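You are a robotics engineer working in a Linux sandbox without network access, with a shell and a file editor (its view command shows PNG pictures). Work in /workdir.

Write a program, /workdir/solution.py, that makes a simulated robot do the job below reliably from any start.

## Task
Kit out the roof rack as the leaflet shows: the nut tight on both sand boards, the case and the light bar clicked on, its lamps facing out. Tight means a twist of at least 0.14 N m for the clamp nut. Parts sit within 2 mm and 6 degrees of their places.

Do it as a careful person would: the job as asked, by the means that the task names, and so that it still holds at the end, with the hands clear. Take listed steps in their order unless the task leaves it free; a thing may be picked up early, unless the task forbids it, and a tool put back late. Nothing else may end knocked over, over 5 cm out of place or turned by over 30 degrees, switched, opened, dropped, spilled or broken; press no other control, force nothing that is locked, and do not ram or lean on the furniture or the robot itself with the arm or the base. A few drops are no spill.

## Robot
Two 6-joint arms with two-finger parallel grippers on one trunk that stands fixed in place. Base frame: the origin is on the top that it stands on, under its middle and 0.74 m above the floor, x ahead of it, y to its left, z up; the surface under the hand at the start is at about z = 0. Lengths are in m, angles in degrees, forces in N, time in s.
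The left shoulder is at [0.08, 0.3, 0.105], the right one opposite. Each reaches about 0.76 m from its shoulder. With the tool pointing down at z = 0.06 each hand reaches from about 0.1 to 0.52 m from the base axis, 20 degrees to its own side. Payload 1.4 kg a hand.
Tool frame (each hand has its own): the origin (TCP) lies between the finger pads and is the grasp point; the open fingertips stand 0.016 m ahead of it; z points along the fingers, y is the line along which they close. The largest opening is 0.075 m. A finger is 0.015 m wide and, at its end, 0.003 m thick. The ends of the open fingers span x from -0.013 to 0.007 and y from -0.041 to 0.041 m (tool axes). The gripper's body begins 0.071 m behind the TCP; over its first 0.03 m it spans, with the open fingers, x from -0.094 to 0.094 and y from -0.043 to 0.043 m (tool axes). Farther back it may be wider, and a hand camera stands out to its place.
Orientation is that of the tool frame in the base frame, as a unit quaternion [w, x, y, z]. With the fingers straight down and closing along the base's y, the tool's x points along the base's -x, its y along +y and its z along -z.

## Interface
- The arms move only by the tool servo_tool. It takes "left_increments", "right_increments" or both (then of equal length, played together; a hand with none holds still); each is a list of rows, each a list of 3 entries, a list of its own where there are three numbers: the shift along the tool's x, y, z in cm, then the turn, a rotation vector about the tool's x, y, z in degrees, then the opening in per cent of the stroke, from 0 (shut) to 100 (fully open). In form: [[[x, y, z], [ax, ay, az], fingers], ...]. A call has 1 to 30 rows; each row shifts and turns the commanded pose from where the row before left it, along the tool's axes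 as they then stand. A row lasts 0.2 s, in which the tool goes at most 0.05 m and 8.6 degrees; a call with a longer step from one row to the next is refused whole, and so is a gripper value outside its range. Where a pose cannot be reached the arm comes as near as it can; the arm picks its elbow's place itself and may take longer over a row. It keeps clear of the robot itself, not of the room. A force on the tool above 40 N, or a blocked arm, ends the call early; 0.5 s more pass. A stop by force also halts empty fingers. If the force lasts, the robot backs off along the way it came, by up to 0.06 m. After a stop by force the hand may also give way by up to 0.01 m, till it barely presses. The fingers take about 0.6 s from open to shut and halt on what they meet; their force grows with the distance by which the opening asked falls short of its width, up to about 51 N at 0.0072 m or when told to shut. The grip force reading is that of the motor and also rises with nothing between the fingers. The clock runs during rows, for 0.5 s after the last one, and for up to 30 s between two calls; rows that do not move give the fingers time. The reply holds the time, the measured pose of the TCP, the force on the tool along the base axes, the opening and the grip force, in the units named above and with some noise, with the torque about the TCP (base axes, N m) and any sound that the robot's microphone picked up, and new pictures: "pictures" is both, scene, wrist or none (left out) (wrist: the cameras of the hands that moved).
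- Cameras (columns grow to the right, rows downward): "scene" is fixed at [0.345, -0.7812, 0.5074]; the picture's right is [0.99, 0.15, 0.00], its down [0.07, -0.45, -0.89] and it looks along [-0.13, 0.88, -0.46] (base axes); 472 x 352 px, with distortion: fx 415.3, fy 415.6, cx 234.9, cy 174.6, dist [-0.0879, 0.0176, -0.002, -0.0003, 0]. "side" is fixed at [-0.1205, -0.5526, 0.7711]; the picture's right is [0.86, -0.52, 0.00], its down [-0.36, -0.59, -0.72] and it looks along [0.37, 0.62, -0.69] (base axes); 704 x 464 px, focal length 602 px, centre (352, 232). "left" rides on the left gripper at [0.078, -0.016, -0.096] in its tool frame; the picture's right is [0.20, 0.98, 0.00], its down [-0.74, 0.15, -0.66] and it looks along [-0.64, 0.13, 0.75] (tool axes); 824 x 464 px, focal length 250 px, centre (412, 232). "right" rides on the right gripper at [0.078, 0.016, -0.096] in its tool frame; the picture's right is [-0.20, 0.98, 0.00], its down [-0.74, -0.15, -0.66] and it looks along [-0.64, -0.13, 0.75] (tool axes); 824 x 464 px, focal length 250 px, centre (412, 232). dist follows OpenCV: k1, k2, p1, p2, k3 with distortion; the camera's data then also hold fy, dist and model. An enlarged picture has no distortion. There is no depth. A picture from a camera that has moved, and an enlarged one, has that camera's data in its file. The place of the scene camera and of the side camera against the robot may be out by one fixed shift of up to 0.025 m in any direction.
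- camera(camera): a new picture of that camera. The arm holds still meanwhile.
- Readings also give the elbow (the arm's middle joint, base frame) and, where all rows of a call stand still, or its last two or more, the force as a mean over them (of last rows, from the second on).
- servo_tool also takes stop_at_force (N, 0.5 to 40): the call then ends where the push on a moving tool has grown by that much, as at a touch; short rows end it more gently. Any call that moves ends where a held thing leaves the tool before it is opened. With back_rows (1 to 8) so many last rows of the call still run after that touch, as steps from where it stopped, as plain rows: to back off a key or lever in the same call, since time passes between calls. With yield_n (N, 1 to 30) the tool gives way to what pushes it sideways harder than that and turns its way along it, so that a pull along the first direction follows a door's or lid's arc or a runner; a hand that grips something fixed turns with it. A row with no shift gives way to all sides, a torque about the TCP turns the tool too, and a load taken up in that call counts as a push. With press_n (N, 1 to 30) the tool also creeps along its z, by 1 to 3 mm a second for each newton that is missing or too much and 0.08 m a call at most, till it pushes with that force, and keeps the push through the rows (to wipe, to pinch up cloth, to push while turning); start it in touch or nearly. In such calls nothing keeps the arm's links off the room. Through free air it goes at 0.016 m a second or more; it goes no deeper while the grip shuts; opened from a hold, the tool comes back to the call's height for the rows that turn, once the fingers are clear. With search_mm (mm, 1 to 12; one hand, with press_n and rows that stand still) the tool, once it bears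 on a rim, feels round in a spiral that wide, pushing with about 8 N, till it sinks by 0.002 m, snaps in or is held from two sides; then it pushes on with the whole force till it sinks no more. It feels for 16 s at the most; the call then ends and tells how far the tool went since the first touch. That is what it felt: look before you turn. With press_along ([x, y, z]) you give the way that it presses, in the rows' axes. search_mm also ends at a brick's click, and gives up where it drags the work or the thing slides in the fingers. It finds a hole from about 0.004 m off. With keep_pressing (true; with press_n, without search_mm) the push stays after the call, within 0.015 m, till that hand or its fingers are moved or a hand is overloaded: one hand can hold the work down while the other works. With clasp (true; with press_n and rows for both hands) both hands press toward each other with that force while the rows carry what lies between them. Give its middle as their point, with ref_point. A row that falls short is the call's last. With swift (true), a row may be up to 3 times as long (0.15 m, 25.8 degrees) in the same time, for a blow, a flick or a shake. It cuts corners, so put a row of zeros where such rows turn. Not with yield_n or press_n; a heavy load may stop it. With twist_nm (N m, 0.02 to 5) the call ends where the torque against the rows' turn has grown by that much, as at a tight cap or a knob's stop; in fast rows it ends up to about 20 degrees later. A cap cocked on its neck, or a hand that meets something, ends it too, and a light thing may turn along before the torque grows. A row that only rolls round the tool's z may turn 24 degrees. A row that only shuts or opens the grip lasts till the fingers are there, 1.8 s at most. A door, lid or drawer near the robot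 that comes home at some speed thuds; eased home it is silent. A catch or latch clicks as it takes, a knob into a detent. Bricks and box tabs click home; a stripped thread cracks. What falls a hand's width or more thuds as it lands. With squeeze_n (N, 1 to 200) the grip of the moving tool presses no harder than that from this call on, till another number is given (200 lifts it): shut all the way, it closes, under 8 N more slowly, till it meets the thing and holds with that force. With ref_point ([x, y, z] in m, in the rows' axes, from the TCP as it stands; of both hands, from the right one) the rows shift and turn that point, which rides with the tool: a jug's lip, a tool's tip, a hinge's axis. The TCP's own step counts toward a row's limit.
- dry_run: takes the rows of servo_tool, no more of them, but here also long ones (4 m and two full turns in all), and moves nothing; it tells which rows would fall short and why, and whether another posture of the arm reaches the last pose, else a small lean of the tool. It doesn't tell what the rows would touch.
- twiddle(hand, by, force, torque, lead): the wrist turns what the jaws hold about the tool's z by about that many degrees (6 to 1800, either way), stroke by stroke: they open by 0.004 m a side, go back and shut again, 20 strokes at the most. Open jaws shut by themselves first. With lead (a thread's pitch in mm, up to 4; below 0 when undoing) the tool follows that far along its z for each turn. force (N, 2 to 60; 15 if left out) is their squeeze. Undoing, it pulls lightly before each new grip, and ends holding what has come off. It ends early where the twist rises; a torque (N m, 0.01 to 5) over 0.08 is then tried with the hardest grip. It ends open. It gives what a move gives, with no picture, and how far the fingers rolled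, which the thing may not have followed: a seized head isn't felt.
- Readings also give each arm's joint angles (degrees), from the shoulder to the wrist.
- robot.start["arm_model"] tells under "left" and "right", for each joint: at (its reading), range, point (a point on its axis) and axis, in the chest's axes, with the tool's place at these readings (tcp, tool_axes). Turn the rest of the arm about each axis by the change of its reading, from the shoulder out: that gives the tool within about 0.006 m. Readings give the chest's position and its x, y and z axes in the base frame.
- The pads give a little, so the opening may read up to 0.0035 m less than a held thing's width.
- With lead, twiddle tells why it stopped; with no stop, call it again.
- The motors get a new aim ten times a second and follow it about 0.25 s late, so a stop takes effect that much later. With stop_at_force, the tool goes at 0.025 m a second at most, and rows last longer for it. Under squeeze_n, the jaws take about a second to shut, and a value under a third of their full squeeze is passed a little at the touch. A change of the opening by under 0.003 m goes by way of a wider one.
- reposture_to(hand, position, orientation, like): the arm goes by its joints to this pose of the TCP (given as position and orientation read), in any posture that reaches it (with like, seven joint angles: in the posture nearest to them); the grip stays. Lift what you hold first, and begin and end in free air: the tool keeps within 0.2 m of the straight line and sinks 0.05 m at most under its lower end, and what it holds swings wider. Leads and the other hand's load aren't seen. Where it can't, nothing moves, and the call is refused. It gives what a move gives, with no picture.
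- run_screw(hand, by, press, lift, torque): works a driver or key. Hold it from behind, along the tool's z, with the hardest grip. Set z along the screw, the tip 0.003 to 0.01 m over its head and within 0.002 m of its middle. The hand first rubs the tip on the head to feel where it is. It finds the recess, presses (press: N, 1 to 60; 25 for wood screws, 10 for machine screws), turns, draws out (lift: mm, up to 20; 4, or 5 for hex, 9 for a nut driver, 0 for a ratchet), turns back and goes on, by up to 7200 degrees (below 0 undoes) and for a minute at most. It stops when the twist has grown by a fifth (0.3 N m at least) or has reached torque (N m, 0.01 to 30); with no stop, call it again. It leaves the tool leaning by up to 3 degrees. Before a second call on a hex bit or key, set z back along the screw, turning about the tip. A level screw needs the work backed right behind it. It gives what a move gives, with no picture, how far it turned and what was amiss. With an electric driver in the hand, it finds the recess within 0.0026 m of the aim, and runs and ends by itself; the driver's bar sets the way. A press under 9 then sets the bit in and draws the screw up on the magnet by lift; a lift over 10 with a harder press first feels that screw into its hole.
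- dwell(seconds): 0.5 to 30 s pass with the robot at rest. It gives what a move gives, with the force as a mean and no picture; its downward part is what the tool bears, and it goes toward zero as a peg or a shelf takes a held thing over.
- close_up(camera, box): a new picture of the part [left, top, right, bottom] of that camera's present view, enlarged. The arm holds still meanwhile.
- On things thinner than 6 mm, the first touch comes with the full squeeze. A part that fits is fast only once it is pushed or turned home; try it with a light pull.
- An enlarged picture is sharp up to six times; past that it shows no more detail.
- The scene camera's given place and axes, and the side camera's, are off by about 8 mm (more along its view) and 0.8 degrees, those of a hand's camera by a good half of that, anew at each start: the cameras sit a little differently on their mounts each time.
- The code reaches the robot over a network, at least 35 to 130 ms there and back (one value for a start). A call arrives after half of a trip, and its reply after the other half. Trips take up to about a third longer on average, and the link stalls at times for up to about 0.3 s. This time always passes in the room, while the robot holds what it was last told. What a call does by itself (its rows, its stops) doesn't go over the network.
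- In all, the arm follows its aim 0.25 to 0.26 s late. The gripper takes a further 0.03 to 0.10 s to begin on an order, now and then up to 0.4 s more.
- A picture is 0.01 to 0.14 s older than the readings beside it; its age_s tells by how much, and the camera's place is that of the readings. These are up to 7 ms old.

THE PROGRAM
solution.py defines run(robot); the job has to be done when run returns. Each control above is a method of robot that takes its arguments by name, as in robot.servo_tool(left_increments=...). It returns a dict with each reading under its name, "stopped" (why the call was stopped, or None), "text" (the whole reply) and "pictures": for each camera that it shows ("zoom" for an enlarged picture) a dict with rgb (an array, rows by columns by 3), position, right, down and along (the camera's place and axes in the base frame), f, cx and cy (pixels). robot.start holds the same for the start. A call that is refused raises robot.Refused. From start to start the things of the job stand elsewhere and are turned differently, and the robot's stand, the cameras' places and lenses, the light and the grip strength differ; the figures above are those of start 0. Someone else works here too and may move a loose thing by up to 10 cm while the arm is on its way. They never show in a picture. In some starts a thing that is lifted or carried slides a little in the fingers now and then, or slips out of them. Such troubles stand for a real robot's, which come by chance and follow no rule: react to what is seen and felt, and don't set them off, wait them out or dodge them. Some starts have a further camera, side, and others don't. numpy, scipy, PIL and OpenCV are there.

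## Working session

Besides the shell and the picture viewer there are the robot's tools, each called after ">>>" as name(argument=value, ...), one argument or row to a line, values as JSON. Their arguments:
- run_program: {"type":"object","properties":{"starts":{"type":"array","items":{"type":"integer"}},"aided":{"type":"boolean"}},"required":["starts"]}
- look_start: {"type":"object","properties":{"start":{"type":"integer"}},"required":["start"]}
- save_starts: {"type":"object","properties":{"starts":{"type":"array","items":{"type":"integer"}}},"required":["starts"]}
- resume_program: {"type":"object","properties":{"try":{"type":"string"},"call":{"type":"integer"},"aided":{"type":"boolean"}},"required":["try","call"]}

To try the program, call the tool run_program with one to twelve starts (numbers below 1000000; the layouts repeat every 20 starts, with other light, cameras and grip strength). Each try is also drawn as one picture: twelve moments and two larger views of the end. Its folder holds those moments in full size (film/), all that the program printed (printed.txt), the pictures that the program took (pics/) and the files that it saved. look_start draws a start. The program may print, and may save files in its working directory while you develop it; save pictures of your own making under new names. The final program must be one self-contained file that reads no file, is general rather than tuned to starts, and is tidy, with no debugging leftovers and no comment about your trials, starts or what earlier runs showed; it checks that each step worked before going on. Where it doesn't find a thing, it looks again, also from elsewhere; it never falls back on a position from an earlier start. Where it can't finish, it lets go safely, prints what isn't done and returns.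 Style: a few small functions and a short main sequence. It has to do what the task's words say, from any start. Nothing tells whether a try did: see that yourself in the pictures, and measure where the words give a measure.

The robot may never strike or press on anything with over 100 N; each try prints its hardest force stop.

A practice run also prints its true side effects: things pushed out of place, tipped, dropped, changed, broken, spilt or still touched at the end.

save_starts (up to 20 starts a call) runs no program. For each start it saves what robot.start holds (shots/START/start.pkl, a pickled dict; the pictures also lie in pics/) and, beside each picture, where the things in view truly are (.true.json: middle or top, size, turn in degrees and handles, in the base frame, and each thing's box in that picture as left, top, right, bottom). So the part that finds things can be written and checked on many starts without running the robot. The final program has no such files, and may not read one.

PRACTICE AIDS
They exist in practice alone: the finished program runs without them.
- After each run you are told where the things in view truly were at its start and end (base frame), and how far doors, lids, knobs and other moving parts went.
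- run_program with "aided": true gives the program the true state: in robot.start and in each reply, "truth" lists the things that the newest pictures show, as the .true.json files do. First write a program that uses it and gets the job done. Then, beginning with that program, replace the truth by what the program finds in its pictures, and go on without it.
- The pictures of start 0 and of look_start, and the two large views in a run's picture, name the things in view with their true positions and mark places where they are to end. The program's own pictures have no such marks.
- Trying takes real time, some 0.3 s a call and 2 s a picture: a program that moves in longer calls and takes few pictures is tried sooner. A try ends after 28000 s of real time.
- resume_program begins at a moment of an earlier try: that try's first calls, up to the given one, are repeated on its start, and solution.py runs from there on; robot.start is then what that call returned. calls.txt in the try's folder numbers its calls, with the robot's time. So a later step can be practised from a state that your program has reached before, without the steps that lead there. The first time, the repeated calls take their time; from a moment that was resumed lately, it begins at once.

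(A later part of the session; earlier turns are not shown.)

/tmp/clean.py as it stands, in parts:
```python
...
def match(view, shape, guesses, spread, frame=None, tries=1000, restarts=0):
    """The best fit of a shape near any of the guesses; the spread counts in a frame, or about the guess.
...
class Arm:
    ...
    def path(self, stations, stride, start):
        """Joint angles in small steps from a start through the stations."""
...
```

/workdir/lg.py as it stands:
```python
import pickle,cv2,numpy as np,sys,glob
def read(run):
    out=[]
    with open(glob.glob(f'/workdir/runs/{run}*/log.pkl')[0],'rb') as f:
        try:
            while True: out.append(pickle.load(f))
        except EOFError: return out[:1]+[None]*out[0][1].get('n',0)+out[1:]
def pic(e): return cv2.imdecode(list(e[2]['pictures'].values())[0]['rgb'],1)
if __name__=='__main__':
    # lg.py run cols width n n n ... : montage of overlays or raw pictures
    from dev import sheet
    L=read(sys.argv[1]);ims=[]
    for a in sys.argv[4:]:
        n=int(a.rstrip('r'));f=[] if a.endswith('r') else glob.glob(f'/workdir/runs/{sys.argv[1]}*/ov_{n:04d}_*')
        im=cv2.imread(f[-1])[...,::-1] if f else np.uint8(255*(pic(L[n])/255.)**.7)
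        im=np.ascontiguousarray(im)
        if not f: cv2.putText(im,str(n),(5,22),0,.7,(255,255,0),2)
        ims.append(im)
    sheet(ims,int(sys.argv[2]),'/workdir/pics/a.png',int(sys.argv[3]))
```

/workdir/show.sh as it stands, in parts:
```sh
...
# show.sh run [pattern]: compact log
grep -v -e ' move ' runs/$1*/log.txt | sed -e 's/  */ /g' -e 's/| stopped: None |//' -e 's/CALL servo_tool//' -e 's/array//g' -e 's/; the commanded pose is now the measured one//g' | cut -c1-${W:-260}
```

>>> run_program(
  starts=[61,62,63,64,65,66,69,71,72,74,75,77],
  aided=true,
)

```text
start 61: the program ran to its end; ended at 530 s after 291 calls; force stops 0; side effects: none; picture: runs/030_start61/film.png
truly, at the start (base frame, m): sand board middle [0.359, 0.194, 0.017], turned 24.0 degrees; sand board middle [0.383, 0.141, 0.017], turned 24.0 degrees; model jerry can middle [0.123, -0.074, 0.024], turned -71.0 degrees; model jerry can middle [0.176, -0.122, 0.024], turned -145.0 degrees; model extinguisher middle [0.321, -0.295, 0.022], turned -17.0 degrees; model cool box middle [0.168, -0.294, 0.016], turned 161.0 degrees; clamp nut middle [0.212, 0.04, 0.006], turned -69.0 degrees; model cargo case middle [0.458, -0.079, 0.015], turned 71.0 degrees; light bar middle [0.582, 0.203, 0.011], turned -52.0 degrees; spur gear middle [0.351, 0.322, 0.02], turned -90.0 degrees; input gear middle [0.351, 0.398, 0.032], turned -90.0 degrees; gear block middle [0.313, 0.36, 0.006], turned -90.0 degrees; output gear middle [0.275, 0.322, 0.027], turned -90.0 degrees; board rest middle [0.371, 0.167, 0.007], turned 24.0 degrees; thumb nut middle [0.423, 0.43, 0.006], turned -90.0 degrees; idler gear middle [0.275, 0.398, 0.027], turned -90.0 degrees
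truly, at the end (base frame, m): sand board middle [0.288, -0.065, 0.037], turned -90.0 degrees; sand board middle [0.288, -0.066, 0.043], turned -90.0 degrees; model jerry can middle [0.123, -0.074, 0.024], turned -71.0 degrees; model jerry can middle [0.176, -0.122, 0.024], turned -145.0 degrees; model extinguisher middle [0.321, -0.295, 0.022], turned -17.0 degrees; model cool box middle [0.168, -0.294, 0.016], turned 161.0 degrees; clamp nut middle [0.212, 0.04, 0.006], turned -69.0 degrees; model cargo case middle [0.458, -0.079, 0.015], turned 71.0 degrees; light bar middle [0.582, 0.203, 0.011], turned -52.0 degrees; idler gear middle [0.275, 0.398, 0.027], turned -90.0 degrees; input gear middle [0.351, 0.398, 0.032], turned -90.0 degrees; gear block middle [0.313, 0.36, 0.006], turned -90.0 degrees; top plate middle [0.405, 0.56, 0.005], turned -87.0 degrees; output gear middle [0.275, 0.322, 0.027], turned -90.0 degrees; thumb nut middle [0.423, 0.43, 0.006], turned -90.0 degrees; spur gear middle [0.351, 0.322, 0.02], turned -90.0 degrees
drop first sand board
drop first sand board
drop second sand board
drop second sand board
the fingers missed the second sand board
[('first sand board', True), ('second sand board', True)]

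start 62: the program ran to its end; ended at 458 s after 268 calls; force stops 0; side effects: none; picture: runs/030_start62/film.png
truly, at the start (base frame, m): sand board middle [0.26, 0.261, 0.017], turned -5.0 degrees; sand board middle [0.256, 0.204, 0.017], turned -5.0 degrees; model jerry can middle [0.095, -0.123, 0.024], turned -157.0 degrees; model jerry can middle [-0.069, -0.139, 0.024], turned -109.0 degrees; model extinguisher middle [0.375, 0.007, 0.022], turned -66.0 degrees; clamp nut middle [0.117, 0.151, 0.006], turned 61.0 degrees; model cargo case middle [0.271, -0.287, 0.015], turned 95.0 degrees; light bar middle [0.372, 0.189, 0.011], turned -19.0 degrees; board rest middle [0.258, 0.232, 0.007], turned -5.0 degrees; spur gear middle [0.251, 0.422, 0.02], turned -90.0 degrees; input gear middle [0.251, 0.498, 0.032], turned -90.0 degrees; thumb nut middle [0.323, 0.53, 0.006], turned -90.0 degrees; gear block middle [0.213, 0.46, 0.006], turned -90.0 degrees; output gear middle [0.175, 0.422, 0.027], turned -90.0 degrees; idler gear middle [0.175, 0.498, 0.027], turned -90.0 degrees; roof rack leaflet middle [0.52, -0.002, 0.133], turned -88.0 degrees
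truly, at the end (base frame, m): sand board middle [0.188, 0.036, 0.043], turned -90.0 degrees; sand board middle [0.187, 0.036, 0.037], turned -90.0 degrees; model jerry can middle [0.095, -0.123, 0.024], turned -157.0 degrees; model jerry can middle [-0.069, -0.139, 0.024], turned -109.0 degrees; model extinguisher middle [0.375, 0.007, 0.022], turned -66.0 degrees; model cool box middle [0.176, -0.214, 0.016], turned 94.0 degrees; clamp nut middle [0.117, 0.151, 0.006], turned 61.0 degrees; model cargo case middle [0.271, -0.287, 0.015], turned 95.0 degrees; light bar middle [0.372, 0.189, 0.011], turned -19.0 degrees; input gear middle [0.251, 0.498, 0.032], turned -90.0 degrees; idler gear middle [0.175, 0.498, 0.027], turned -90.0 degrees; gear block middle [0.213, 0.46, 0.006], turned -90.0 degrees; output gear middle [0.175, 0.422, 0.027], turned -90.0 degrees; spur gear middle [0.251, 0.422, 0.02], turned -90.0 degrees; thumb nut middle [0.323, 0.53, 0.006], turned -90.0 degrees; top plate middle [0.305, 0.66, 0.005], turned -87.0 degrees
drop first sand board
drop first sand board
drop second sand board
drop second sand board
[('first sand board', True), ('second sand board', True)]

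start 63: the program ran to its end; ended at 1722 s after 1047 calls; force stops 0; side effects: none; picture: runs/030_start63/film.png
truly, at the start (base frame, m): sand board middle [0.258, 0.304, 0.017], turned 10.0 degrees; sand board middle [0.268, 0.247, 0.017], turned 10.0 degrees; model jerry can middle [0.252, -0.266, 0.024], turned -126.0 degrees; model jerry can middle [0.142, -0.138, 0.024], turned -113.0 degrees; model extinguisher middle [0.469, -0.271, 0.022], turned 74.0 degrees; model cool box middle [0.146, -0.241, 0.016], turned -107.0 degrees; clamp nut middle [0.207, 0.103, 0.006], turned -26.0 degrees; model cargo case middle [0.369, -0.217, 0.015], turned -170.0 degrees; light bar middle [0.436, 0.184, 0.011], turned -153.0 degrees; spur gear middle [0.351, 0.422, 0.02], turned -90.0 degrees; board rest middle [0.263, 0.276, 0.007], turned 10.0 degrees; output gear middle [0.275, 0.422, 0.027], turned -90.0 degrees; gear block middle [0.313, 0.46, 0.006], turned -90.0 degrees; input gear middle [0.351, 0.498, 0.032], turned -90.0 degrees; idler gear middle [0.275, 0.498, 0.027], turned -90.0 degrees; thumb nut middle [0.423, 0.53, 0.006], turned -90.0 degrees
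truly, at the end (base frame, m): sand board middle [0.321, 0.091, 0.035], turned -120.0 degrees; sand board middle [0.284, 0.11, 0.039], turned -47.0 degrees; model jerry can middle [0.252, -0.266, 0.024], turned -126.0 degrees; model jerry can middle [0.142, -0.138, 0.024], turned -113.0 degrees; model extinguisher middle [0.469, -0.271, 0.022], turned 74.0 degrees; model cool box middle [0.146, -0.241, 0.016], turned -107.0 degrees; clamp nut middle [0.207, 0.103, 0.006], turned -26.0 degrees; model cargo case middle [0.369, -0.217, 0.015], turned -170.0 degrees; light bar middle [0.436, 0.184, 0.011], turned -153.0 degrees; idler gear middle [0.275, 0.498, 0.027], turned -90.0 degrees; input gear middle [0.351, 0.498, 0.032], turned -90.0 degrees; output gear middle [0.275, 0.422, 0.027], turned -90.0 degrees; gear block middle [0.313, 0.46, 0.006], turned -90.0 degrees; spur gear middle [0.351, 0.422, 0.02], turned -90.0 degrees; thumb nut middle [0.423, 0.53, 0.006], turned -90.0 degrees; top plate middle [0.405, 0.66, 0.005], turned -87.0 degrees
drop first sand board
the first sand board was not found
the fingers missed the second sand board
drop second sand board
the fingers missed the second sand board
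drop second sand board
the second sand board was not found
[('first sand board', False), ('second sand board', False)]

start 64: the program ran to its end; ended at 807 s after 450 calls; force stops 0; side effects: none; picture: runs/030_start64/film.png
truly, at the start (base frame, m): sand board middle [0.292, 0.288, 0.017], turned -19.0 degrees; sand board middle [0.273, 0.234, 0.017], turned -19.0 degrees; model jerry can middle [0.283, -0.189, 0.024], turned 136.0 degrees; model jerry can middle [0.239, -0.319, 0.024], turned -129.0 degrees; model extinguisher middle [0.468, -0.135, 0.022], turned 80.0 degrees; model cool box middle [0.148, -0.273, 0.016], turned -68.0 degrees; clamp nut middle [0.132, 0.167, 0.006], turned -43.0 degrees; model cargo case middle [0.407, -0.242, 0.015], turned 76.0 degrees; light bar middle [0.448, 0.176, 0.011], turned -161.0 degrees; board rest middle [0.282, 0.261, 0.007], turned -19.0 degrees; spur gear middle [0.351, 0.422, 0.02], turned -90.0 degrees; output gear middle [0.275, 0.422, 0.027], turned -90.0 degrees; gear block middle [0.313, 0.46, 0.006], turned -90.0 degrees; input gear middle [0.351, 0.498, 0.032], turned -90.0 degrees; idler gear middle [0.275, 0.498, 0.027], turned -90.0 degrees; thumb nut middle [0.423, 0.53, 0.006], turned -90.0 degrees
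truly, at the end (base frame, m): sand board middle [0.288, 0.294, 0.03], turned -7.0 degrees; sand board middle [0.288, 0.035, 0.037], turned -90.0 degrees; model jerry can middle [0.283, -0.189, 0.024], turned 136.0 degrees; model jerry can middle [0.239, -0.319, 0.024], turned -129.0 degrees; model extinguisher middle [0.468, -0.135, 0.022], turned 80.0 degrees; model cool box middle [0.148, -0.273, 0.016], turned -68.0 degrees; clamp nut middle [0.132, 0.167, 0.006], turned -43.0 degrees; model cargo case middle [0.407, -0.242, 0.015], turned 76.0 degrees; light bar middle [0.448, 0.176, 0.011], turned -161.0 degrees; idler gear middle [0.275, 0.498, 0.027], turned -90.0 degrees; input gear middle [0.351, 0.498, 0.032], turned -90.0 degrees; output gear middle [0.275, 0.422, 0.027], turned -90.0 degrees; gear block middle [0.313, 0.46, 0.006], turned -90.0 degrees; spur gear middle [0.351, 0.422, 0.02], turned -90.0 degrees; thumb nut middle [0.423, 0.53, 0.006], turned -90.0 degrees; top plate middle [0.405, 0.66, 0.005], turned -87.0 degrees
drop first sand board
drop first sand board
drop second sand board
the second sand board is no longer there
[('first sand board', True), ('second sand board', False)]

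start 65: the program ran to its end; ended at 775 s after 422 calls; force stops 2, the hardest at 42 N; side effects: none; picture: runs/030_start65/film.png
truly, at the start (base frame, m): sand board middle [0.172, -0.045, 0.017], turned -24.0 degrees; sand board middle [0.149, -0.098, 0.017], turned -24.0 degrees; model jerry can middle [0.216, -0.54, 0.024], turned -79.0 degrees; model jerry can middle [0.436, -0.468, 0.024], turned 13.0 degrees; model extinguisher middle [0.483, -0.269, 0.022], turned -101.0 degrees; model cool box middle [0.127, -0.455, 0.016], turned 50.0 degrees; clamp nut middle [0.381, -0.078, 0.006], turned -12.0 degrees; model cargo case middle [0.314, -0.499, 0.015], turned 6.0 degrees; light bar middle [0.427, 0.023, 0.011], turned -137.0 degrees; top plate middle [0.405, 0.36, 0.005], turned -87.0 degrees; thumb nut middle [0.423, 0.23, 0.006], turned -90.0 degrees; input gear middle [0.351, 0.198, 0.032], turned -90.0 degrees; idler gear middle [0.275, 0.198, 0.027], turned -90.0 degrees; gear block middle [0.313, 0.16, 0.006], turned -90.0 degrees; gearbox leaflet middle [0.594, 0.36, 0.133], turned -90.0 degrees; spur gear middle [0.351, 0.122, 0.02], turned -90.0 degrees
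truly, at the end (base frame, m): sand board middle [0.267, -0.229, 0.035], turned 88.0 degrees; sand board middle [0.158, -0.248, 0.003], turned -66.0 degrees; model jerry can middle [0.216, -0.54, 0.024], turned -79.0 degrees; model jerry can middle [0.436, -0.468, 0.024], turned 13.0 degrees; model extinguisher middle [0.483, -0.269, 0.022], turned -101.0 degrees; model cool box middle [0.127, -0.455, 0.016], turned 50.0 degrees; clamp nut middle [0.381, -0.078, 0.006], turned -12.0 degrees; model cargo case middle [0.314, -0.499, 0.015], turned 6.0 degrees; light bar middle [0.427, 0.023, 0.011], turned -137.0 degrees; bearing board middle [0.31, 0.56, 0.008], turned -90.0 degrees; top plate middle [0.405, 0.36, 0.005], turned -87.0 degrees; idler gear middle [0.275, 0.198, 0.027], turned -90.0 degrees; gearbox leaflet middle [0.594, 0.36, 0.133], turned -90.0 degrees; gear block middle [0.313, 0.16, 0.006], turned -90.0 degrees; output gear middle [0.275, 0.122, 0.027], turned -90.0 degrees; spur gear middle [0.351, 0.122, 0.02], turned -90.0 degrees
drop first sand board
the first sand board is out of reach
the first sand board is out of reach
the first sand board is out of reach
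the first sand board is out of reach
the first sand board is out of reach
the first sand board is out of reach
the first sand board is out of reach
drop second sand board
drop second sand board
the second sand board slipped out of the fingers
the second sand board slipped out of the fingers
the fingers missed the second sand board
the fingers missed the second sand board
the second sand board slipped out of the fingers
the second sand board slipped out of the fingers
[('first sand board', False), ('second sand board', False)]

start 66: the program ran to its end; ended at 630 s after 371 calls; force stops 0; side effects: none; picture: runs/030_start66/film.png
truly, at the start (base frame, m): sand board middle [0.322, 0.272, 0.017], turned -10.0 degrees; sand board middle [0.312, 0.214, 0.017], turned -10.0 degrees; model jerry can middle [0.077, -0.114, 0.024], turned 79.0 degrees; model jerry can middle [0.423, -0.189, 0.024], turned -39.0 degrees; model extinguisher middle [0.234, -0.19, 0.022], turned -40.0 degrees; model cool box middle [0.435, -0.294, 0.016], turned 28.0 degrees; clamp nut middle [0.435, 0.216, 0.006], turned 88.0 degrees; model cargo case middle [0.341, -0.237, 0.015], turned -89.0 degrees; light bar middle [0.561, 0.266, 0.011], turned 93.0 degrees; board rest middle [0.317, 0.243, 0.007], turned -10.0 degrees; spur gear middle [0.351, 0.422, 0.02], turned -90.0 degrees; output gear middle [0.275, 0.422, 0.027], turned -90.0 degrees; gear block middle [0.313, 0.46, 0.006], turned -90.0 degrees; input gear middle [0.351, 0.498, 0.032], turned -90.0 degrees; idler gear middle [0.275, 0.498, 0.027], turned -90.0 degrees; thumb nut middle [0.423, 0.53, 0.006], turned -90.0 degrees
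truly, at the end (base frame, m): sand board middle [0.288, 0.035, 0.043], turned -90.0 degrees; sand board middle [0.288, 0.035, 0.037], turned -90.0 degrees; model jerry can middle [0.077, -0.114, 0.024], turned 79.0 degrees; model jerry can middle [0.423, -0.189, 0.024], turned -39.0 degrees; model extinguisher middle [0.234, -0.19, 0.022], turned -40.0 degrees; model cool box middle [0.435, -0.294, 0.016], turned 28.0 degrees; clamp nut middle [0.435, 0.216, 0.006], turned 88.0 degrees; model cargo case middle [0.341, -0.237, 0.015], turned -89.0 degrees; light bar middle [0.561, 0.266, 0.011], turned 93.0 degrees; idler gear middle [0.275, 0.498, 0.027], turned -90.0 degrees; output gear middle [0.275, 0.422, 0.027], turned -90.0 degrees; input gear middle [0.351, 0.498, 0.032], turned -90.0 degrees; gear block middle [0.313, 0.46, 0.006], turned -90.0 degrees; spur gear middle [0.351, 0.422, 0.02], turned -90.0 degrees; thumb nut middle [0.423, 0.53, 0.006], turned -90.0 degrees; orange t-shirt middle [0.2, -0.753, 0.026]
drop first sand board
drop first sand board
drop second sand board
drop second sand board
[('first sand board', True), ('second sand board', True)]

start 69: the program ran to its end; ended at 624 s after 353 calls; force stops 0; side effects: none; picture: runs/030_start69/film.png
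truly, at the start (base frame, m): sand board middle [0.269, 0.284, 0.017], turned 21.0 degrees; sand board middle [0.29, 0.23, 0.017], turned 21.0 degrees; model jerry can middle [0.404, -0.291, 0.024], turned -13.0 degrees; model jerry can middle [0.141, -0.043, 0.024], turned -12.0 degrees; model extinguisher middle [0.253, -0.185, 0.022], turned -127.0 degrees; model cool box middle [0.264, -0.295, 0.016], turned -100.0 degrees; clamp nut middle [0.414, 0.2, 0.006], turned 20.0 degrees; model cargo case middle [0.395, -0.224, 0.015], turned 10.0 degrees; light bar middle [0.517, 0.335, 0.011], turned -63.0 degrees; board rest middle [0.28, 0.257, 0.007], turned 21.0 degrees; spur gear middle [0.351, 0.422, 0.02], turned -90.0 degrees; output gear middle [0.275, 0.422, 0.027], turned -90.0 degrees; gear block middle [0.313, 0.46, 0.006], turned -90.0 degrees; input gear middle [0.351, 0.498, 0.032], turned -90.0 degrees; idler gear middle [0.275, 0.498, 0.027], turned -90.0 degrees; thumb nut middle [0.423, 0.53, 0.006], turned -90.0 degrees
truly, at the end (base frame, m): sand board middle [0.288, 0.035, 0.043], turned -90.0 degrees; sand board middle [0.287, 0.035, 0.037], turned 90.0 degrees; model jerry can middle [0.404, -0.291, 0.024], turned -13.0 degrees; model jerry can middle [0.141, -0.043, 0.024], turned -12.0 degrees; model extinguisher middle [0.253, -0.185, 0.022], turned -127.0 degrees; model cool box middle [0.264, -0.295, 0.016], turned -100.0 degrees; clamp nut middle [0.414, 0.2, 0.006], turned 20.0 degrees; model cargo case middle [0.395, -0.224, 0.015], turned 10.0 degrees; light bar middle [0.517, 0.335, 0.011], turned -63.0 degrees; idler gear middle [0.275, 0.498, 0.027], turned -90.0 degrees; input gear middle [0.351, 0.498, 0.032], turned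 -90.0 degrees; output gear middle [0.275, 0.422, 0.027], turned -90.0 degrees; gear block middle [0.313, 0.46, 0.006], turned -90.0 degrees; spur gear middle [0.351, 0.422, 0.02], turned -90.0 degrees; top plate middle [0.405, 0.66, 0.005], turned -87.0 degrees; orange t-shirt middle [0.2, -0.753, 0.026]
drop first sand board
drop first sand board
drop second sand board
drop second sand board
[('first sand board', True), ('second sand board', True)]

start 71: the program ran to its end; ended at 934 s after 535 calls; force stops 0; side effects: none; picture: runs/030_start71/film.png
truly, at the start (base frame, m): sand board middle [0.275, 0.183, 0.017], turned 0.0 degrees; sand board middle [0.274, 0.125, 0.017], turned 0.0 degrees; model jerry can middle [0.271, -0.29, 0.024], turned -74.0 degrees; model jerry can middle [0.487, -0.332, 0.024], turned 53.0 degrees; model extinguisher middle [0.185, -0.03, 0.022], turned -120.0 degrees; model cool box middle [0.181, -0.41, 0.016], turned -12.0 degrees; clamp nut middle [0.183, 0.07, 0.006], turned -58.0 degrees; model cargo case middle [0.423, -0.408, 0.015], turned 92.0 degrees; light bar middle [0.394, 0.144, 0.011], turned -174.0 degrees; spur gear middle [0.351, 0.322, 0.02], turned -90.0 degrees; input gear middle [0.351, 0.398, 0.032], turned -90.0 degrees; gear block middle [0.313, 0.36, 0.006], turned -90.0 degrees; output gear middle [0.275, 0.322, 0.027], turned -90.0 degrees; thumb nut middle [0.423, 0.43, 0.006], turned -90.0 degrees; idler gear middle [0.275, 0.398, 0.027], turned -90.0 degrees; board rest middle [0.275, 0.154, 0.007], turned 0.0 degrees
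truly, at the end (base frame, m): sand board middle [0.289, -0.065, 0.043], turned -90.0 degrees; sand board middle [0.288, -0.064, 0.037], turned -90.0 degrees; model jerry can middle [0.271, -0.29, 0.024], turned -74.0 degrees; model jerry can middle [0.487, -0.332, 0.024], turned 53.0 degrees; model extinguisher middle [0.185, -0.03, 0.022], turned -120.0 degrees; model cool box middle [0.181, -0.41, 0.016], turned -12.0 degrees; clamp nut middle [0.183, 0.07, 0.006], turned -58.0 degrees; model cargo case middle [0.423, -0.408, 0.015], turned 92.0 degrees; light bar middle [0.394, 0.144, 0.011], turned -174.0 degrees; idler gear middle [0.275, 0.398, 0.027], turned -90.0 degrees; input gear middle [0.351, 0.398, 0.032], turned -90.0 degrees; gear block middle [0.313, 0.36, 0.006], turned -90.0 degrees; top plate middle [0.405, 0.56, 0.005], turned -87.0 degrees; output gear middle [0.275, 0.322, 0.027], turned -90.0 degrees; thumb nut middle [0.423, 0.43, 0.006], turned -90.0 degrees; spur gear middle [0.351, 0.322, 0.02], turned -90.0 degrees
drop first sand board
drop first sand board
drop second sand board
drop second sand board
[('first sand board', True), ('second sand board', True)]

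start 72: the program ran to its end; ended at 451 s after 270 calls; force stops 0; side effects: none; picture: runs/030_start72/film.png
truly, at the start (base frame, m): sand board middle [0.255, 0.419, 0.017], turned -21.0 degrees; sand board middle [0.234, 0.365, 0.017], turned -21.0 degrees; model jerry can middle [0.06, -0.113, 0.024], turned 6.0 degrees; model jerry can middle [0.46, 0.063, 0.024], turned 150.0 degrees; model extinguisher middle [0.286, -0.202, 0.022], turned -175.0 degrees; model cool box middle [0.406, -0.27, 0.016], turned -158.0 degrees; clamp nut middle [0.234, 0.275, 0.006], turned 57.0 degrees; model cargo case middle [0.461, -0.121, 0.015], turned 1.0 degrees; light bar middle [0.465, 0.222, 0.011], turned 155.0 degrees; board rest middle [0.244, 0.392, 0.007], turned -21.0 degrees; spur gear middle [0.351, 0.522, 0.02], turned -90.0 degrees; roof rack leaflet middle [0.62, 0.146, 0.133], turned -91.0 degrees; output gear middle [0.275, 0.522, 0.027], turned -90.0 degrees; gear block middle [0.313, 0.56, 0.006], turned -90.0 degrees; input gear middle [0.351, 0.598, 0.032], turned -90.0 degrees; idler gear middle [0.275, 0.598, 0.027], turned -90.0 degrees
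truly, at the end (base frame, m): sand board middle [0.288, 0.135, 0.043], turned 90.0 degrees; sand board middle [0.287, 0.136, 0.037], turned -90.0 degrees; model jerry can middle [0.06, -0.113, 0.024], turned 6.0 degrees; model jerry can middle [0.46, 0.063, 0.024], turned 150.0 degrees; model extinguisher middle [0.286, -0.202, 0.022], turned -175.0 degrees; model cool box middle [0.406, -0.27, 0.016], turned -158.0 degrees; clamp nut middle [0.234, 0.275, 0.006], turned 57.0 degrees; model cargo case middle [0.461, -0.121, 0.015], turned 1.0 degrees; light bar middle [0.465, 0.222, 0.011], turned 155.0 degrees; output gear middle [0.275, 0.522, 0.027], turned -90.0 degrees; idler gear middle [0.275, 0.598, 0.027], turned -90.0 degrees; gear block middle [0.313, 0.56, 0.006], turned -90.0 degrees; spur gear middle [0.351, 0.522, 0.02], turned -90.0 degrees; input gear middle [0.351, 0.598, 0.032], turned -90.0 degrees; board rest middle [0.242, 0.388, 0.007], turned -22.0 degrees; orange t-shirt middle [0.2, -0.653, 0.026]
drop first sand board
drop first sand board
drop second sand board
drop second sand board
[('first sand board', True), ('second sand board', True)]

start 74: the program ran to its end; ended at 729 s after 464 calls; force stops 0; side effects: none; picture: runs/030_start74/film.png
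truly, at the start (base frame, m): sand board middle [0.255, 0.317, 0.017], turned -27.0 degrees; sand board middle [0.229, 0.266, 0.017], turned -27.0 degrees; model jerry can middle [0.342, -0.217, 0.024], turned 130.0 degrees; model jerry can middle [0.253, -0.322, 0.024], turned 153.0 degrees; model extinguisher middle [0.417, 0.026, 0.022], turned 6.0 degrees; model cool box middle [0.133, -0.075, 0.016], turned -160.0 degrees; clamp nut middle [0.171, 0.164, 0.006], turned -20.0 degrees; model cargo case middle [0.136, -0.164, 0.015], turned -153.0 degrees; light bar middle [0.51, 0.211, 0.011], turned -94.0 degrees; spur gear middle [0.301, 0.422, 0.02], turned -90.0 degrees; board rest middle [0.242, 0.291, 0.007], turned -27.0 degrees; output gear middle [0.225, 0.422, 0.027], turned -90.0 degrees; gear block middle [0.263, 0.46, 0.006], turned -90.0 degrees; input gear middle [0.301, 0.498, 0.032], turned -90.0 degrees; thumb nut middle [0.373, 0.53, 0.006], turned -90.0 degrees; idler gear middle [0.225, 0.498, 0.027], turned -90.0 degrees
truly, at the end (base frame, m): sand board middle [0.238, 0.035, 0.037], turned -90.0 degrees; sand board middle [0.273, 0.177, 0.003], turned 0.0 degrees; model jerry can middle [0.342, -0.217, 0.024], turned 130.0 degrees; model jerry can middle [0.253, -0.322, 0.024], turned 153.0 degrees; model extinguisher middle [0.417, 0.026, 0.022], turned 6.0 degrees; model cool box middle [0.133, -0.075, 0.016], turned -160.0 degrees; clamp nut middle [0.171, 0.164, 0.006], turned -20.0 degrees; model cargo case middle [0.136, -0.164, 0.015], turned -153.0 degrees; light bar middle [0.51, 0.211, 0.011], turned -94.0 degrees; idler gear middle [0.225, 0.498, 0.027], turned -90.0 degrees; input gear middle [0.301, 0.498, 0.032],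 turned -90.0 degrees; gear block middle [0.263, 0.46, 0.006], turned -90.0 degrees; output gear middle [0.225, 0.422, 0.027], turned -90.0 degrees; spur gear middle [0.301, 0.422, 0.02], turned -90.0 degrees; top plate middle [0.355, 0.66, 0.005], turned -87.0 degrees; board rest middle [0.235, 0.292, 0.007], turned -29.0 degrees
drop first sand board
drop first sand board
the first sand board is out of reach
the first sand board is out of reach
the fingers missed the first sand board
the first sand board is out of reach
the first sand board is out of reach
the first sand board is out of reach
drop second sand board
the second sand board is no longer there
drop second sand board
the second sand board does not sit in its place
the second sand board does not sit in its place
the second sand board does not sit in its place
the second sand board does not sit in its place
the second sand board does not sit in its place
[('first sand board', False), ('second sand board', False)]

start 75: the program ran to its end; ended at 442 s after 237 calls; force stops 0; side effects: none; picture: runs/030_start75/film.png
truly, at the start (base frame, m): sand board middle [0.252, 0.175, 0.017], turned 10.0 degrees; sand board middle [0.263, 0.117, 0.017], turned 10.0 degrees; model jerry can middle [0.202, -0.392, 0.024], turned 170.0 degrees; model jerry can middle [0.132, -0.068, 0.024], turned 53.0 degrees; model extinguisher middle [0.248, -0.37, 0.022], turned -143.0 degrees; model cool box middle [0.214, -0.287, 0.016], turned 114.0 degrees; clamp nut middle [0.467, 0.097, 0.006], turned 173.0 degrees; model cargo case middle [0.415, -0.348, 0.015], turned -19.0 degrees; light bar middle [0.198, 0.245, 0.011], turned -89.0 degrees; spur gear middle [0.351, 0.322, 0.02],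 turned -90.0 degrees; input gear middle [0.351, 0.398, 0.032], turned -90.0 degrees; gear block middle [0.313, 0.36, 0.006], turned -90.0 degrees; output gear middle [0.275, 0.322, 0.027], turned -90.0 degrees; thumb nut middle [0.423, 0.43, 0.006], turned -90.0 degrees; idler gear middle [0.275, 0.398, 0.027], turned -90.0 degrees; board rest middle [0.257, 0.146, 0.007], turned 10.0 degrees
truly, at the end (base frame, m): sand board middle [0.288, -0.065, 0.037], turned 90.0 degrees; sand board middle [0.375, 0.08, 0.003], turned -1.0 degrees; model jerry can middle [0.202, -0.392, 0.024], turned 170.0 degrees; model jerry can middle [0.132, -0.068, 0.024], turned 53.0 degrees; model extinguisher middle [0.248, -0.37, 0.022], turned -143.0 degrees; model cool box middle [0.214, -0.287, 0.016], turned 114.0 degrees; clamp nut middle [0.467, 0.097, 0.006], turned 173.0 degrees; model cargo case middle [0.415, -0.348, 0.015], turned -19.0 degrees; light bar middle [0.198, 0.245, 0.011], turned -89.0 degrees; idler gear middle [0.275, 0.398, 0.027], turned -90.0 degrees; input gear middle [0.351, 0.398, 0.032], turned -90.0 degrees; gear block middle [0.313, 0.36, 0.006], turned -90.0 degrees; top plate middle [0.405, 0.56, 0.005], turned -87.0 degrees; output gear middle [0.275, 0.322, 0.027], turned -90.0 degrees; thumb nut middle [0.423, 0.43, 0.006], turned -90.0 degrees; spur gear middle [0.351, 0.322, 0.02], turned -90.0 degrees
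drop first sand board
the first sand board is out of reach
the first sand board is out of reach
the first sand board is out of reach
the first sand board is out of reach
the first sand board is out of reach
the first sand board is out of reach
the first sand board is out of reach
drop second sand board
drop second sand board
[('first sand board', False), ('second sand board', True)]

start 77: the program ran to its end; ended at 475 s after 293 calls; force stops 0; side effects: none; picture: runs/030_start77/film.png
truly, at the start (base frame, m): sand board middle [0.216, 0.361, 0.017], turned 10.0 degrees; sand board middle [0.227, 0.304, 0.017], turned 10.0 degrees; model jerry can middle [0.177, 0.008, 0.024], turned -57.0 degrees; model jerry can middle [0.236, -0.126, 0.024], turned 94.0 degrees; model extinguisher middle [0.191, -0.212, 0.022], turned 119.0 degrees; model cool box middle [0.33, -0.148, 0.016], turned 12.0 degrees; clamp nut middle [0.425, 0.371, 0.006], turned -37.0 degrees; model cargo case middle [0.121, 0.088, 0.015], turned 141.0 degrees; light bar middle [0.562, 0.376, 0.011], turned 78.0 degrees; spur gear middle [0.351, 0.472, 0.02], turned -90.0 degrees; board rest middle [0.222, 0.332, 0.007], turned 10.0 degrees; output gear middle [0.275, 0.472, 0.027], turned -90.0 degrees; gear block middle [0.313, 0.51, 0.006], turned -90.0 degrees; input gear middle [0.351, 0.548, 0.032], turned -90.0 degrees; idler gear middle [0.275, 0.548, 0.027], turned -90.0 degrees; thumb nut middle [0.423, 0.58, 0.006], turned -90.0 degrees
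truly, at the end (base frame, m): sand board middle [0.288, 0.084, 0.037], turned -90.0 degrees; sand board middle [0.288, 0.085, 0.043], turned -90.0 degrees; model jerry can middle [0.177, 0.008, 0.024], turned -57.0 degrees; model jerry can middle [0.236, -0.126, 0.024], turned 94.0 degrees; model extinguisher middle [0.191, -0.212, 0.022], turned 119.0 degrees; model cool box middle [0.33, -0.148, 0.016], turned 12.0 degrees; clamp nut middle [0.425, 0.371, 0.006], turned -37.0 degrees; model cargo case middle [0.121, 0.088, 0.015], turned 141.0 degrees; light bar middle [0.562, 0.376, 0.011], turned 78.0 degrees; idler gear middle [0.275, 0.548, 0.027], turned -90.0 degrees; output gear middle [0.275, 0.472, 0.027], turned -90.0 degrees; input gear middle [0.351, 0.548, 0.032], turned -90.0 degrees; gear block middle [0.313, 0.51, 0.006], turned -90.0 degrees; spur gear middle [0.351, 0.472, 0.02], turned -90.0 degrees; board rest middle [0.216, 0.349, 0.007], turned 12.0 degrees; orange t-shirt middle [0.2, -0.703, 0.026]
drop first sand board
drop first sand board
drop second sand board
the fingers missed the second sand board
drop second sand board
[('first sand board', True), ('second sand board', True)]
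```

```bash
cd /workdir; cat > t68.py <<'E'
import lg,glob,re,sys,os
import numpy as np
# state of each dropped part afterwards
NM=dict(board='sand board', nut='clamp nut', bar='light bar', case='model cargo case', box='model cool box', can='model jerry can', extinguisher='model extinguisher')
for run in sorted(glob.glob(f'runs/{sys.argv[1]}*')):
    name=os.path.basename(run);L=lg.read(name);print(name[4:])
    for l in open(run+'/log.txt'):
        if m:=re.match(r'\[(\d+).*DROPPED (.*?) \[(.*)\]',l):
            n=int(m[1]);at=np.array(m[3].split(),float);got=None
            for e in L[n+1:n+120]:
                c=[t for t in (e[2].get('truth') or ()) if t['name']==NM[m[2].split()[-1]]]
                if c: got=sorted(c,key=lambda t:np.hypot(*(np.array(t['centre'][:2])*1000-at[:2])));break
            print('  ',n,m[2][:12],at.round(),'->',*[([round(x*1000) for x in t['centre']],t.get('yaw'),t.get('tilt')) for t in got or ()][:2])
E
python3 t68.py 030
```

```text
start61
   102 first sand b [291. -68.  87.] -> ([330, -61, 32], -97.0, 0) ([383, 141, 17], 24.0, 0)
   126 first sand b [291. -70. 134.] -> ([330, -63, 32], -97.0, 0) ([383, 141, 17], 24.0, 0)
   208 second sand  [288. -70. 156.] -> ([289, -65, 37], -90.0, 0) ([357, -40, 36], -136.0, 166)
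   230 second sand  [355. -61. 126.] -> ([353, -50, 37], -130.0, 161) ([289, -65, 37], -90.0, 0)
start62
   105 first sand b [272. 196. 142.] -> ([255, 203, 17], -4.0, 0) ([260, 261, 17], -5.0, 0)
   125 first sand b [273. 196. 143.] -> ([254, 203, 17], -4.0, 0) ([260, 261, 17], -5.0, 0)
   191 second sand  [280. 256. 142.] -> ([260, 263, 17], -5.0, 0) ([188, 36, 37], -90.0, 0)
   213 second sand  [237.  70. 146.] -> ([188, 36, 37], -90.0, 0) ([241, 134, 33], -75.0, 6)
start63
   102 first sand b [291. 252. 155.] -> ([268, 247, 17], 10.0, 0) ([281, 277, 21], -2.0, 9)
   579 second sand  [290.  40. 147.] -> ([321, 91, 35], -120.0, 5) ([275, 204, 5], 14.0, 5)
   615 second sand  [287.  94. 154.] -> ([284, 110, 39], -47.0, 9) ([321, 91, 35], -120.0, 5)
start64
   105 first sand b [264. 242. 142.] -> ([269, 234, 17], -19.0, 0) ([292, 288, 17], -19.0, 0)
   127 first sand b [292.  40. 108.] -> ([344, 39, 37], -112.0, 161) ([292, 288, 17], -19.0, 0)
   233 second sand  [306. 250. 150.] -> ([288, 294, 30], -7.0, 90) ([288, 35, 37], -90.0, 180)
start65
   107 first sand b [ 291. -264.  127.] -> ([158, -248, 3], -66.0, 180) ([172, -45, 17], -24.0, 0)
   269 second sand  [ 281. -242.  147.] -> ([267, -232, 35], 88.0, 12) ([158, -248, 3], -66.0, 180)
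   298 second sand  [ 265. -216.   50.] -> ([267, -229, 35], 88.0, 12) ([158, -248, 3], -66.0, 180)
start66
   105 first sand b [326. 213. 139.] -> ([310, 215, 17], -10.0, 0) ([322, 272, 17], -10.0, 0)
   127 first sand b [322.  90. 152.] -> ([316, 117, 32], -66.0, 0) ([322, 272, 17], -10.0, 0)
   201 second sand  [342. 194. 149.] -> ([323, 239, 17], -22.0, 0) ([289, 36, 37], -90.0, 0)
   224 second sand  [307.  35. 139.] -> ([288, 35, 37], -90.0, 0) ([329, 71, 32], -98.0, 0)
start69
   104 first sand b [301.  92. 153.] -> ([310, 170, 8], 180.0, 18) ([269, 284, 17], 21.0, 0)
   218 first sand b [279. 175. 136.] -> ([292, 177, 8], -161.0, 9) ([269, 284, 17], 21.0, 0)
   278 second sand  [290.  36. 147.] -> ([287, 35, 37], 90.0, 0) ([323, 94, 32], -86.0, 180)
   301 second sand  [291.  58. 154.] -> ([287, 35, 37], 90.0, 0) ([330, 94, 32], -95.0, 180)
start71
   104 first sand b [274. 136. 120.] -> ([265, 132, 17], 3.0, 0) ([275, 183, 17], 0.0, 0)
   123 first sand b [305. -56. 154.] -> ([341, 51, 27], -67.0, 25) ([273, 184, 17], -1.0, 0)
   276 second sand  [319.  16. 168.] -> ([332, 92, 8], 21.0, 175) ([288, -64, 37], -90.0, 0)
   391 second sand  [316.   9. 156.] -> ([333, 82, 3], -3.0, 0) ([288, -64, 37], -90.0, 0)
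start72
   106 first sand b [272. 304. 149.] -> ([251, 342, 17], -31.0, 0) ([255, 419, 17], -21.0, 0)
   125 first sand b [284. 140. 153.] -> ([332, 210, 32], -82.0, 180) ([253, 416, 17], -21.0, 0)
   198 second sand  [263. 392. 146.] -> ([249, 414, 17], -22.0, 0) ([288, 135, 37], -90.0, 180)
   221 second sand  [286. 134.  89.] -> ([288, 135, 37], -90.0, 180) ([361, 139, 37], -134.0, 160)
start74
   106 first sand b [223. 272. 123.] -> ([227, 267, 17], -27.0, 0) ([255, 317, 17], -27.0, 0)
   128 first sand b [263. 141. 156.] -> ([278, 192, 7], -18.0, 14) ([255, 317, 17], -27.0, 0)
   191 second sand  [291. 195. 154.] -> ([273, 177, 3], 0.0, 0) ([284, 257, 12], -38.0, 9)
   226 second sand  [285. 236. 142.] -> ([294, 253, 11], -35.0, 8) ([273, 177, 3], 0.0, 0)
start75
   103 first sand b [297. -65. 130.] -> ([375, 80, 3], -1.0, 180) ([252, 175, 17], 10.0, 0)
   165 second sand  [299. -65.  83.] -> ([365, -64, 40], -95.0, 3) ([375, 80, 3], -1.0, 180)
   189 second sand  [298. -67. 105.] -> ([375, -50, 40], -70.0, 3) ([375, 80, 3], -1.0, 180)
start77
   106 first sand b [295. 116. 148.] -> ([317, 155, 32], -78.0, 0) ([227, 304, 17], 10.0, 0)
   127 first sand b [282.  91. 138.] -> ([324, 106, 32], -86.0, 180) ([227, 304, 17], 10.0, 0)
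   199 second sand  [251. 270. 152.] -> ([252, 272, 10], 10.0, 27) ([289, 84, 37], -90.0, 180)
   248 second sand  [283. 235. 143.] -> ([269, 260, 3], -12.0, 0) ([289, 84, 37], -90.0, 180)
```

```bash
cd /workdir; for s in 63 64 65 74 75; do echo "=== $s"; grep "PLAN\|  ! \(find\|pick\|seat\)\|DROPPED\|FOUND\|RESULT" runs/030_start$s/log.txt | sed -e 's/|[0-9]*s\]/]/' -e 's/  */ /g' -e 's/array//g' -e 's/TRUTH.*//' | cut -c1-170 | awk '!/FOUND/' | head -24; done
```

```text
=== 63
[87] PLAN first sand board [253. 312. 11.6 0.7 -0.1 11.6] 28.7 ('left', ([-0. , 0. , 12.7, 0. , -0. , 0. ]), ([290.7, 39.1, 34. , 0. , 0. , -88.6]))
[102] DROPPED first sand board [291.3 252.5 155. ]
[102] ! seat drop first sand board
[541] ! find the first sand board was not found
[541] ! find the first sand board was not found
[541] RESULT first sand board dropped False [(541, ([268., 247., 17.]), 10.0, 0), (541, ([281., 277., 21.]), -2.0, 9)]
[546] PLAN second sand board [264.2 254. 11.6 0.3 -0. 11.6] 35.0 ('left', ([-0. , 0. , 12.7, 0. , -0. , 0. ]), ([290.7, 39.1, 40. , 0. , 0. , -88.6]))
[559] ! pick the fingers missed the second sand board
[564] PLAN second sand board [278.1 303.1 13.3 0.4 -0.8 164.1] 35.0 ('left', ([ 0. , -0. , 12.7, 0. , -0. , 180. ]), ([290.7, 39.1, 40. , 0. , 0. , 91.4]))
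[579] DROPPED second sand board [290.5 40.4 146.7]
[579] ! seat drop second sand board
[584] PLAN second sand board [271.7 208.2 0. 4.4 1.7 15.2] 21.2 ('left', ([-0. , 0. , 17.2, 0. , -0. , 0. ]), ([290.7, 39.1, 40. , 0. , 0. , -88.6]))
[596] ! pick the fingers missed the second sand board
[601] PLAN second sand board [273.7 200. -2.5 0.7 -0. 24.2] 18.8 ('left', ([ -2.2, 0. , 17.8, 0. , -12. , 0. ]), ([290.7, 39.1, 40. , 0. , 0. , -88.6]))
[615] DROPPED second sand board [286.9 94.2 154.3]
[615] ! seat drop second sand board
[1045] ! find the second sand board was not found
[1045] ! find the second sand board was not found
[1045] RESULT second sand board dropped False [(1045, ([321., 91., 35.]), -120.0, 5), (1045, ([284., 110., 39.]), -47.0, 9)]
=== 64
[90] PLAN first sand board [268.7 240.9 11.5 0.4 -1.1 162.2] 30.5 ('left', ([ 0. , -0. , 12.7, 0. , -0. , 180. ]), ([290.3, 39.1, 34. , 0. , 0. , 91.2]))
[105] DROPPED first sand board [263.5 241.9 141.7]
[105] ! seat drop first sand board
[110] PLAN first sand board [266.5 241.1 11. -1. 1.4 161.8] 30.1 ('left', ([ 0. , -0. , 12.7, 0. , -0. , 180. ]), ([290.3, 39.1, 34. , 0. , 0. , 91.2]))
[127] DROPPED first sand board [292.4 39.8 108. ]
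[127] ! seat drop first sand board
[134] PLAN first sand board [346.4 43.9 35.8 -14.6 -9.6 68.9] 17.3 ('left', ([ 0. , -0. , 17.2, 0. , -0. , 180. ]), ([290.3, 39.1, 34. , 0. , 0. , 91.2]))
[206] RESULT first sand board dropped True 
[211] PLAN second sand board [286.3 297.1 11.3 0.5 -1.4 162. ] 32.6 ('left', ([ 0. , -0. , 12.7, 0. , -0. , 180. ]), ([290.3, 39.1, 40. , 0. , 0. , 91.2]))
[233] DROPPED second sand board [305.9 250.4 149.7]
[233] ! seat drop second sand board
[435] PLAN second sand board [287.7 29.5 50.2 -1.7 0.8 90.7] 30.3 ('left', ([ 0. , -0. , 12.7, 0. , -0. , 180. ]), ([290.3, 39.1, 40. , 0. , 0. , 91.2]))
[448] ! pick the second sand board is no longer there
[448] RESULT second sand board dropped False [(448, ([288., 294., 30.]), -7.0, 90), (448, ([288., 35., 37.]), -90.0, 180)]
=== 65
[90] PLAN first sand board [146.5 -97.4 14.1 -0.4 -0.1 157.2] 28.9 ('right', ([-0. , 0. , 12.7, 0. , -0. , 0. ]), ([ 290.9, -262.8, 34. , 0. , 0. , 90.9]))
[107] DROPPED first sand board [ 291.3 -263.5 126.7]
[107] ! seat drop first sand board
[209] PLAN first sand board [ 160.2 -249. -2.4 -1.3 2.3 114.9] -inf None
[215] PLAN first sand board [ 156.5 -248.8 0.7 2. 1. 115.1] -inf None
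[221] PLAN first sand board [ 159.2 -248.7 0.2 -0. 0. 115.1] -inf None
[227] PLAN first sand board [ 159.8 -249.1 0.2 -0.2 0.1 115. ] -inf None
[233] PLAN first sand board [ 159.2 -248.5 0.2 -0.2 0.2 115.2] -inf None
[239] PLAN first sand board [ 159.3 -248.6 0.2 -0.1 0.1 115.1] -inf None
[245] PLAN first sand board [ 159.4 -248.7 0.3 -0.1 0. 115. ] -inf None
[245] RESULT first sand board dropped False [(245, ([172., -45., 17.]), -24.0, 0), (245, ([ 158., -248., 3.]), -66.0, 180)]
[251] PLAN second sand board [169.5 -43.6 13.6 -0.4 -0.3 157. ] 34.3 ('right', ([ 0. , -0. , 12.7, 0. , -0. , 180. ]), ([ 290.9, -262.8, 40. , 0. , 0. , -89.1]))
[269] DROPPED second sand board [ 281.3 -242.2 147.1]
[269] ! seat drop second sand board
[276] PLAN second sand board [ 270.3 -230.3 32.4 -9.8 -9.3 88.5] 20.2 ('right', ([19. , 0. , 17.2, 0. , -0. , 0. ]), ([ 290.9, -262.8, 40. , 0. , 0. , 90.9]))
[298] DROPPED second sand board [ 264.9 -215.6 50.5]
[298] ! seat drop second sand board
[305] PLAN second sand board [ 270. -227.4 32.4 -6. -5.9 88.6] 20.0 ('right', ([21.2, 0. , 17.8, 0. , 12. , 0. ]), ([ 290.9, -262.8, 40. , 0. , 0. , 90.9]))
[317] ! seat the second sand board slipped out of the fingers
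[324] PLAN second sand board [ 270.1 -226.5 32.4 -9.7 -9.2 88.5] 19.0 ('right', ([-19. , 0. , 17.2, 0. , -0. , 0. ]), ([ 290.9, -262.8, 40. , 0. , 0. , 90.9]))
[340] ! seat the second sand board slipped out of the fingers
[347] PLAN second sand board [ 270.5 -227.4 32.2 -9.6 -9.6 88.8] 8.3 ('right', ([28.7, 0. , 19.6, 0. , 43. , 0. ]), ([ 290.9, -262.8, 40. , 0. , 0. , 90.9]))
[359] ! pick the fingers missed the second sand board
[366] PLAN second sand board [ 270.6 -227.7 31.4 -10.5 -9.3 88.5] 4.9 ('right', ([28.7, 0. , 19.6, 0. , 43. , 0. ]), ([ 290.9, -262.8, 40. , 0. , 0. , 90.9]))
=== 74
[90] PLAN first sand board [225.8 271.8 12.2 0.6 -1. 153.9] 25.2 ('left', ([ 0. , -0. , 12.7, 0. , -0. , 180. ]), ([240.2, 37.5, 34. , 0. , 0. , 90.7]))
[106] DROPPED first sand board [223.1 272.2 122.8]
[106] ! seat drop first sand board
[112] PLAN first sand board [224.8 272.2 12. -0. -0.6 153.3] 23.9 ('left', ([ 0. , -0. , 12.7, 0. , -0. , 180. ]), ([240.2, 37.5, 34. , 0. , 0. , 90.7]))
[128] DROPPED first sand board [263. 141. 155.6]
[128] ! seat drop first sand board
[133] PLAN first sand board [265.1 147.2 32.8 -63.8 -3.5 -3.5] -inf None
[138] PLAN first sand board [264.5 155.5 31.7 -63.5 -1.4 -0.1] -inf None
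[143] PLAN first sand board [276.9 194.9 2.6 4.5 21.2 161.3] 17.7 ('left', ([ 0. , -0. , 17.2, 0. , -0. , 180. ]), ([240.2, 37.5, 34. , 0. , 0. , 90.7]))
[155] ! pick the fingers missed the first sand board
[160] PLAN first sand board [271.2 181.5 -1.5 0.8 1.3 0.5] -inf None
[166] PLAN first sand board [ 272.2 181.2 -2.6 0.6 0.5 -179.7] -inf None
[171] PLAN first sand board [ 272.4 180.4 -1.3 -0.3 0.5 -179.9] -inf None
[171] RESULT first sand board dropped False [(171, ([253., 319., 17.]), -28.0, 0), (151, ([278., 192., 7.]), -18.0, 14), (171, ([273., 177., 3.]), 0.0, 0)]
[176] PLAN second sand board [249.6 326.1 11.9 1. -1.3 153. ] 35.3 ('left', ([ 0. , -0. , 12.7, 0. , -0. , 180. ]), ([240.2, 37.5, 40. , 0. , 0. , 90.7]))
[191] DROPPED second sand board [290.8 194.7 153.7]
[191] ! seat drop second sand board
[196] PLAN second sand board [288.3 190.7 25.2 11.7 1.8 -0.6] 34.9 ('left', ([-0. , 0. , 12.7, 0. , -0. , 0. ]), ([240.2, 37.5, 40. , 0. , 0. , -89.3]))
[199] ! pick the second sand board is no longer there
[210] PLAN second sand board [281.8 262.5 7. 11.5 -2.5 141.7] 34.5 ('left', ([ 2.2, -0. , 13.3, 18.8, -0. , 179. ]), ([240.2, 37.5, 40. , 0. , 0. , 90.7]))
[226] DROPPED second sand board [284.7 236.5 141.5]
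[226] ! seat drop second sand board
[236] PLAN second sand board [291.2 260.5 6. 11.1 -2.9 145. ] 34.3 ('left', ([ 2.2, -0. , 13.3, 18.8, -0. , 179. ]), ([240.2, 37.5, 40. , 0. , 0. , 90.7]))
[283] PLAN second sand board [240.2 38. 34.1 -0.6 -0.5 90.4] 31.2 ('left', ([ 0. , -0. , 12.7, 0. , -0. , 180. ]), ([240.2, 37.5, 40. , 0. , 0. , 90.7]))
=== 75
[89] PLAN first sand board [270.5 118. 11.8 0.1 -0. 10.2] 28.6 ('left', ([ -2.2, 0. , 13.3, 0. , -12. , 0. ]), ([296.5, -65.6, 34. , -0. , -0. , -90.3]))
[103] DROPPED first sand board [296.8 -65.2 129.5]
[103] ! seat drop first sand board
[114] PLAN first sand board [383.6 79.8 2. -0.6 -1.1 178.5] -inf None
[121] PLAN first sand board [381.2 81.4 -2.3 -0. -0. 178.3] -inf None
[126] PLAN first sand board [381.2 78.5 -1.3 0.6 0.3 178.1] -inf None
[131] PLAN first sand board [381.8 82. -1.8 0. -0.1 -1.5] -inf None
[136] PLAN first sand board [381.7 79.5 -1.9 -0.8 0.4 178.3] -inf None
[141] PLAN first sand board [381.3 78.5 -1. 0.5 0.2 178.1] -inf None
[146] PLAN first sand board [382.1 81.8 -2. -0.3 0. 178.6] -inf None
[146] RESULT first sand board dropped False [(146, ([252., 175., 17.]), 10.0, 0), (146, ([375., 80., 3.]), -1.0, 180)]
[151] PLAN second sand board [259. 174.5 11. 0.1 -0.3 9.8] 33.4 ('left', ([ -2.2, 0. , 13.3, 0. , -12. , 0. ]), ([296.5, -65.6, 40. , -0. , -0. , -90.3]))
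[165] DROPPED second sand board [299. -65. 82.6]
[165] ! seat drop second sand board
[173] PLAN second sand board [374. -64.4 36.5 -2.3 1.2 85.1] 31.9 ('right', ([-0. , 0. , 12.7, 0. , -0. , 0. ]), ([296.5, -65.6, 40. , 0. , 0. , 89.7]))
[189] DROPPED second sand board [297.8 -66.8 105.2]
[189] ! seat drop second sand board
[196] PLAN second sand board [384. -51.6 37.3 -3.7 1. 109.3] 27.0 ('right', ([ 0. , -0. , 12.7, 0. , -0. , 180. ]), ([296.5, -65.6, 40. , -0. , -0. , -90.3]))
[235] RESULT second sand board dropped True 
```

```bash
cd /workdir; cat lg.py | head -40; python3 - <<'E'
import lg,cv2,numpy as np
def pic(run,n):
    L=lg.read(run)
    while not (L[n] and L[n][2].get('pictures')): n+=1
    p=list(L[n][2]['pictures'].values())[0];im=cv2.imdecode(p['rgb'],1)[...,::-1].copy();im=cv2.resize(im,(520,293),interpolation=cv2.INTER_AREA);cv2.putText(im,f'{run[9:]} {n}',(4,16),0,.55,(0,255,255),2);return im
T=[pic('030_start'+r,n) for r,n in (('63',104),('63',617),('64',235),('65',206),('65',271),('74',130),('74',157),('75',111),('71',125),('77',201),('69',106),('72',236))]
cv2.imwrite('pics/a.png',np.vstack([np.hstack(T[i:i+3]) for i in range(0,12,3)]))
E
```

```text
import pickle,cv2,numpy as np,sys,glob
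def read(run):
    out=[]
    with open(glob.glob(f'/workdir/runs/{run}*/log.pkl')[0],'rb') as f:
        try:
            while True: out.append(pickle.load(f))
        except EOFError: return out[:1]+[None]*out[0][1].get('n',0)+out[1:]
def pic(e): return cv2.imdecode(list(e[2]['pictures'].values())[0]['rgb'],1)
if __name__=='__main__':
    # lg.py run cols width n n n ... : montage of overlays or raw pictures
    from dev import sheet
    L=read(sys.argv[1]);ims=[]
    for a in sys.argv[4:]:
        n=int(a.rstrip('r'));f=[] if a.endswith('r') else glob.glob(f'/workdir/runs/{sys.argv[1]}*/ov_{n:04d}_*')
        im=cv2.imread(f[-1])[...,::-1] if f else np.uint8(255*(pic(L[n])/255.)**.7)
        im=np.ascontiguousarray(im)
        if not f: cv2.putText(im,str(n),(5,22),0,.7,(255,255,0),2)
        ims.append(im)
    sheet(ims,int(sys.argv[2]),'/workdir/pics/a.png',int(sys.argv[3]))
```

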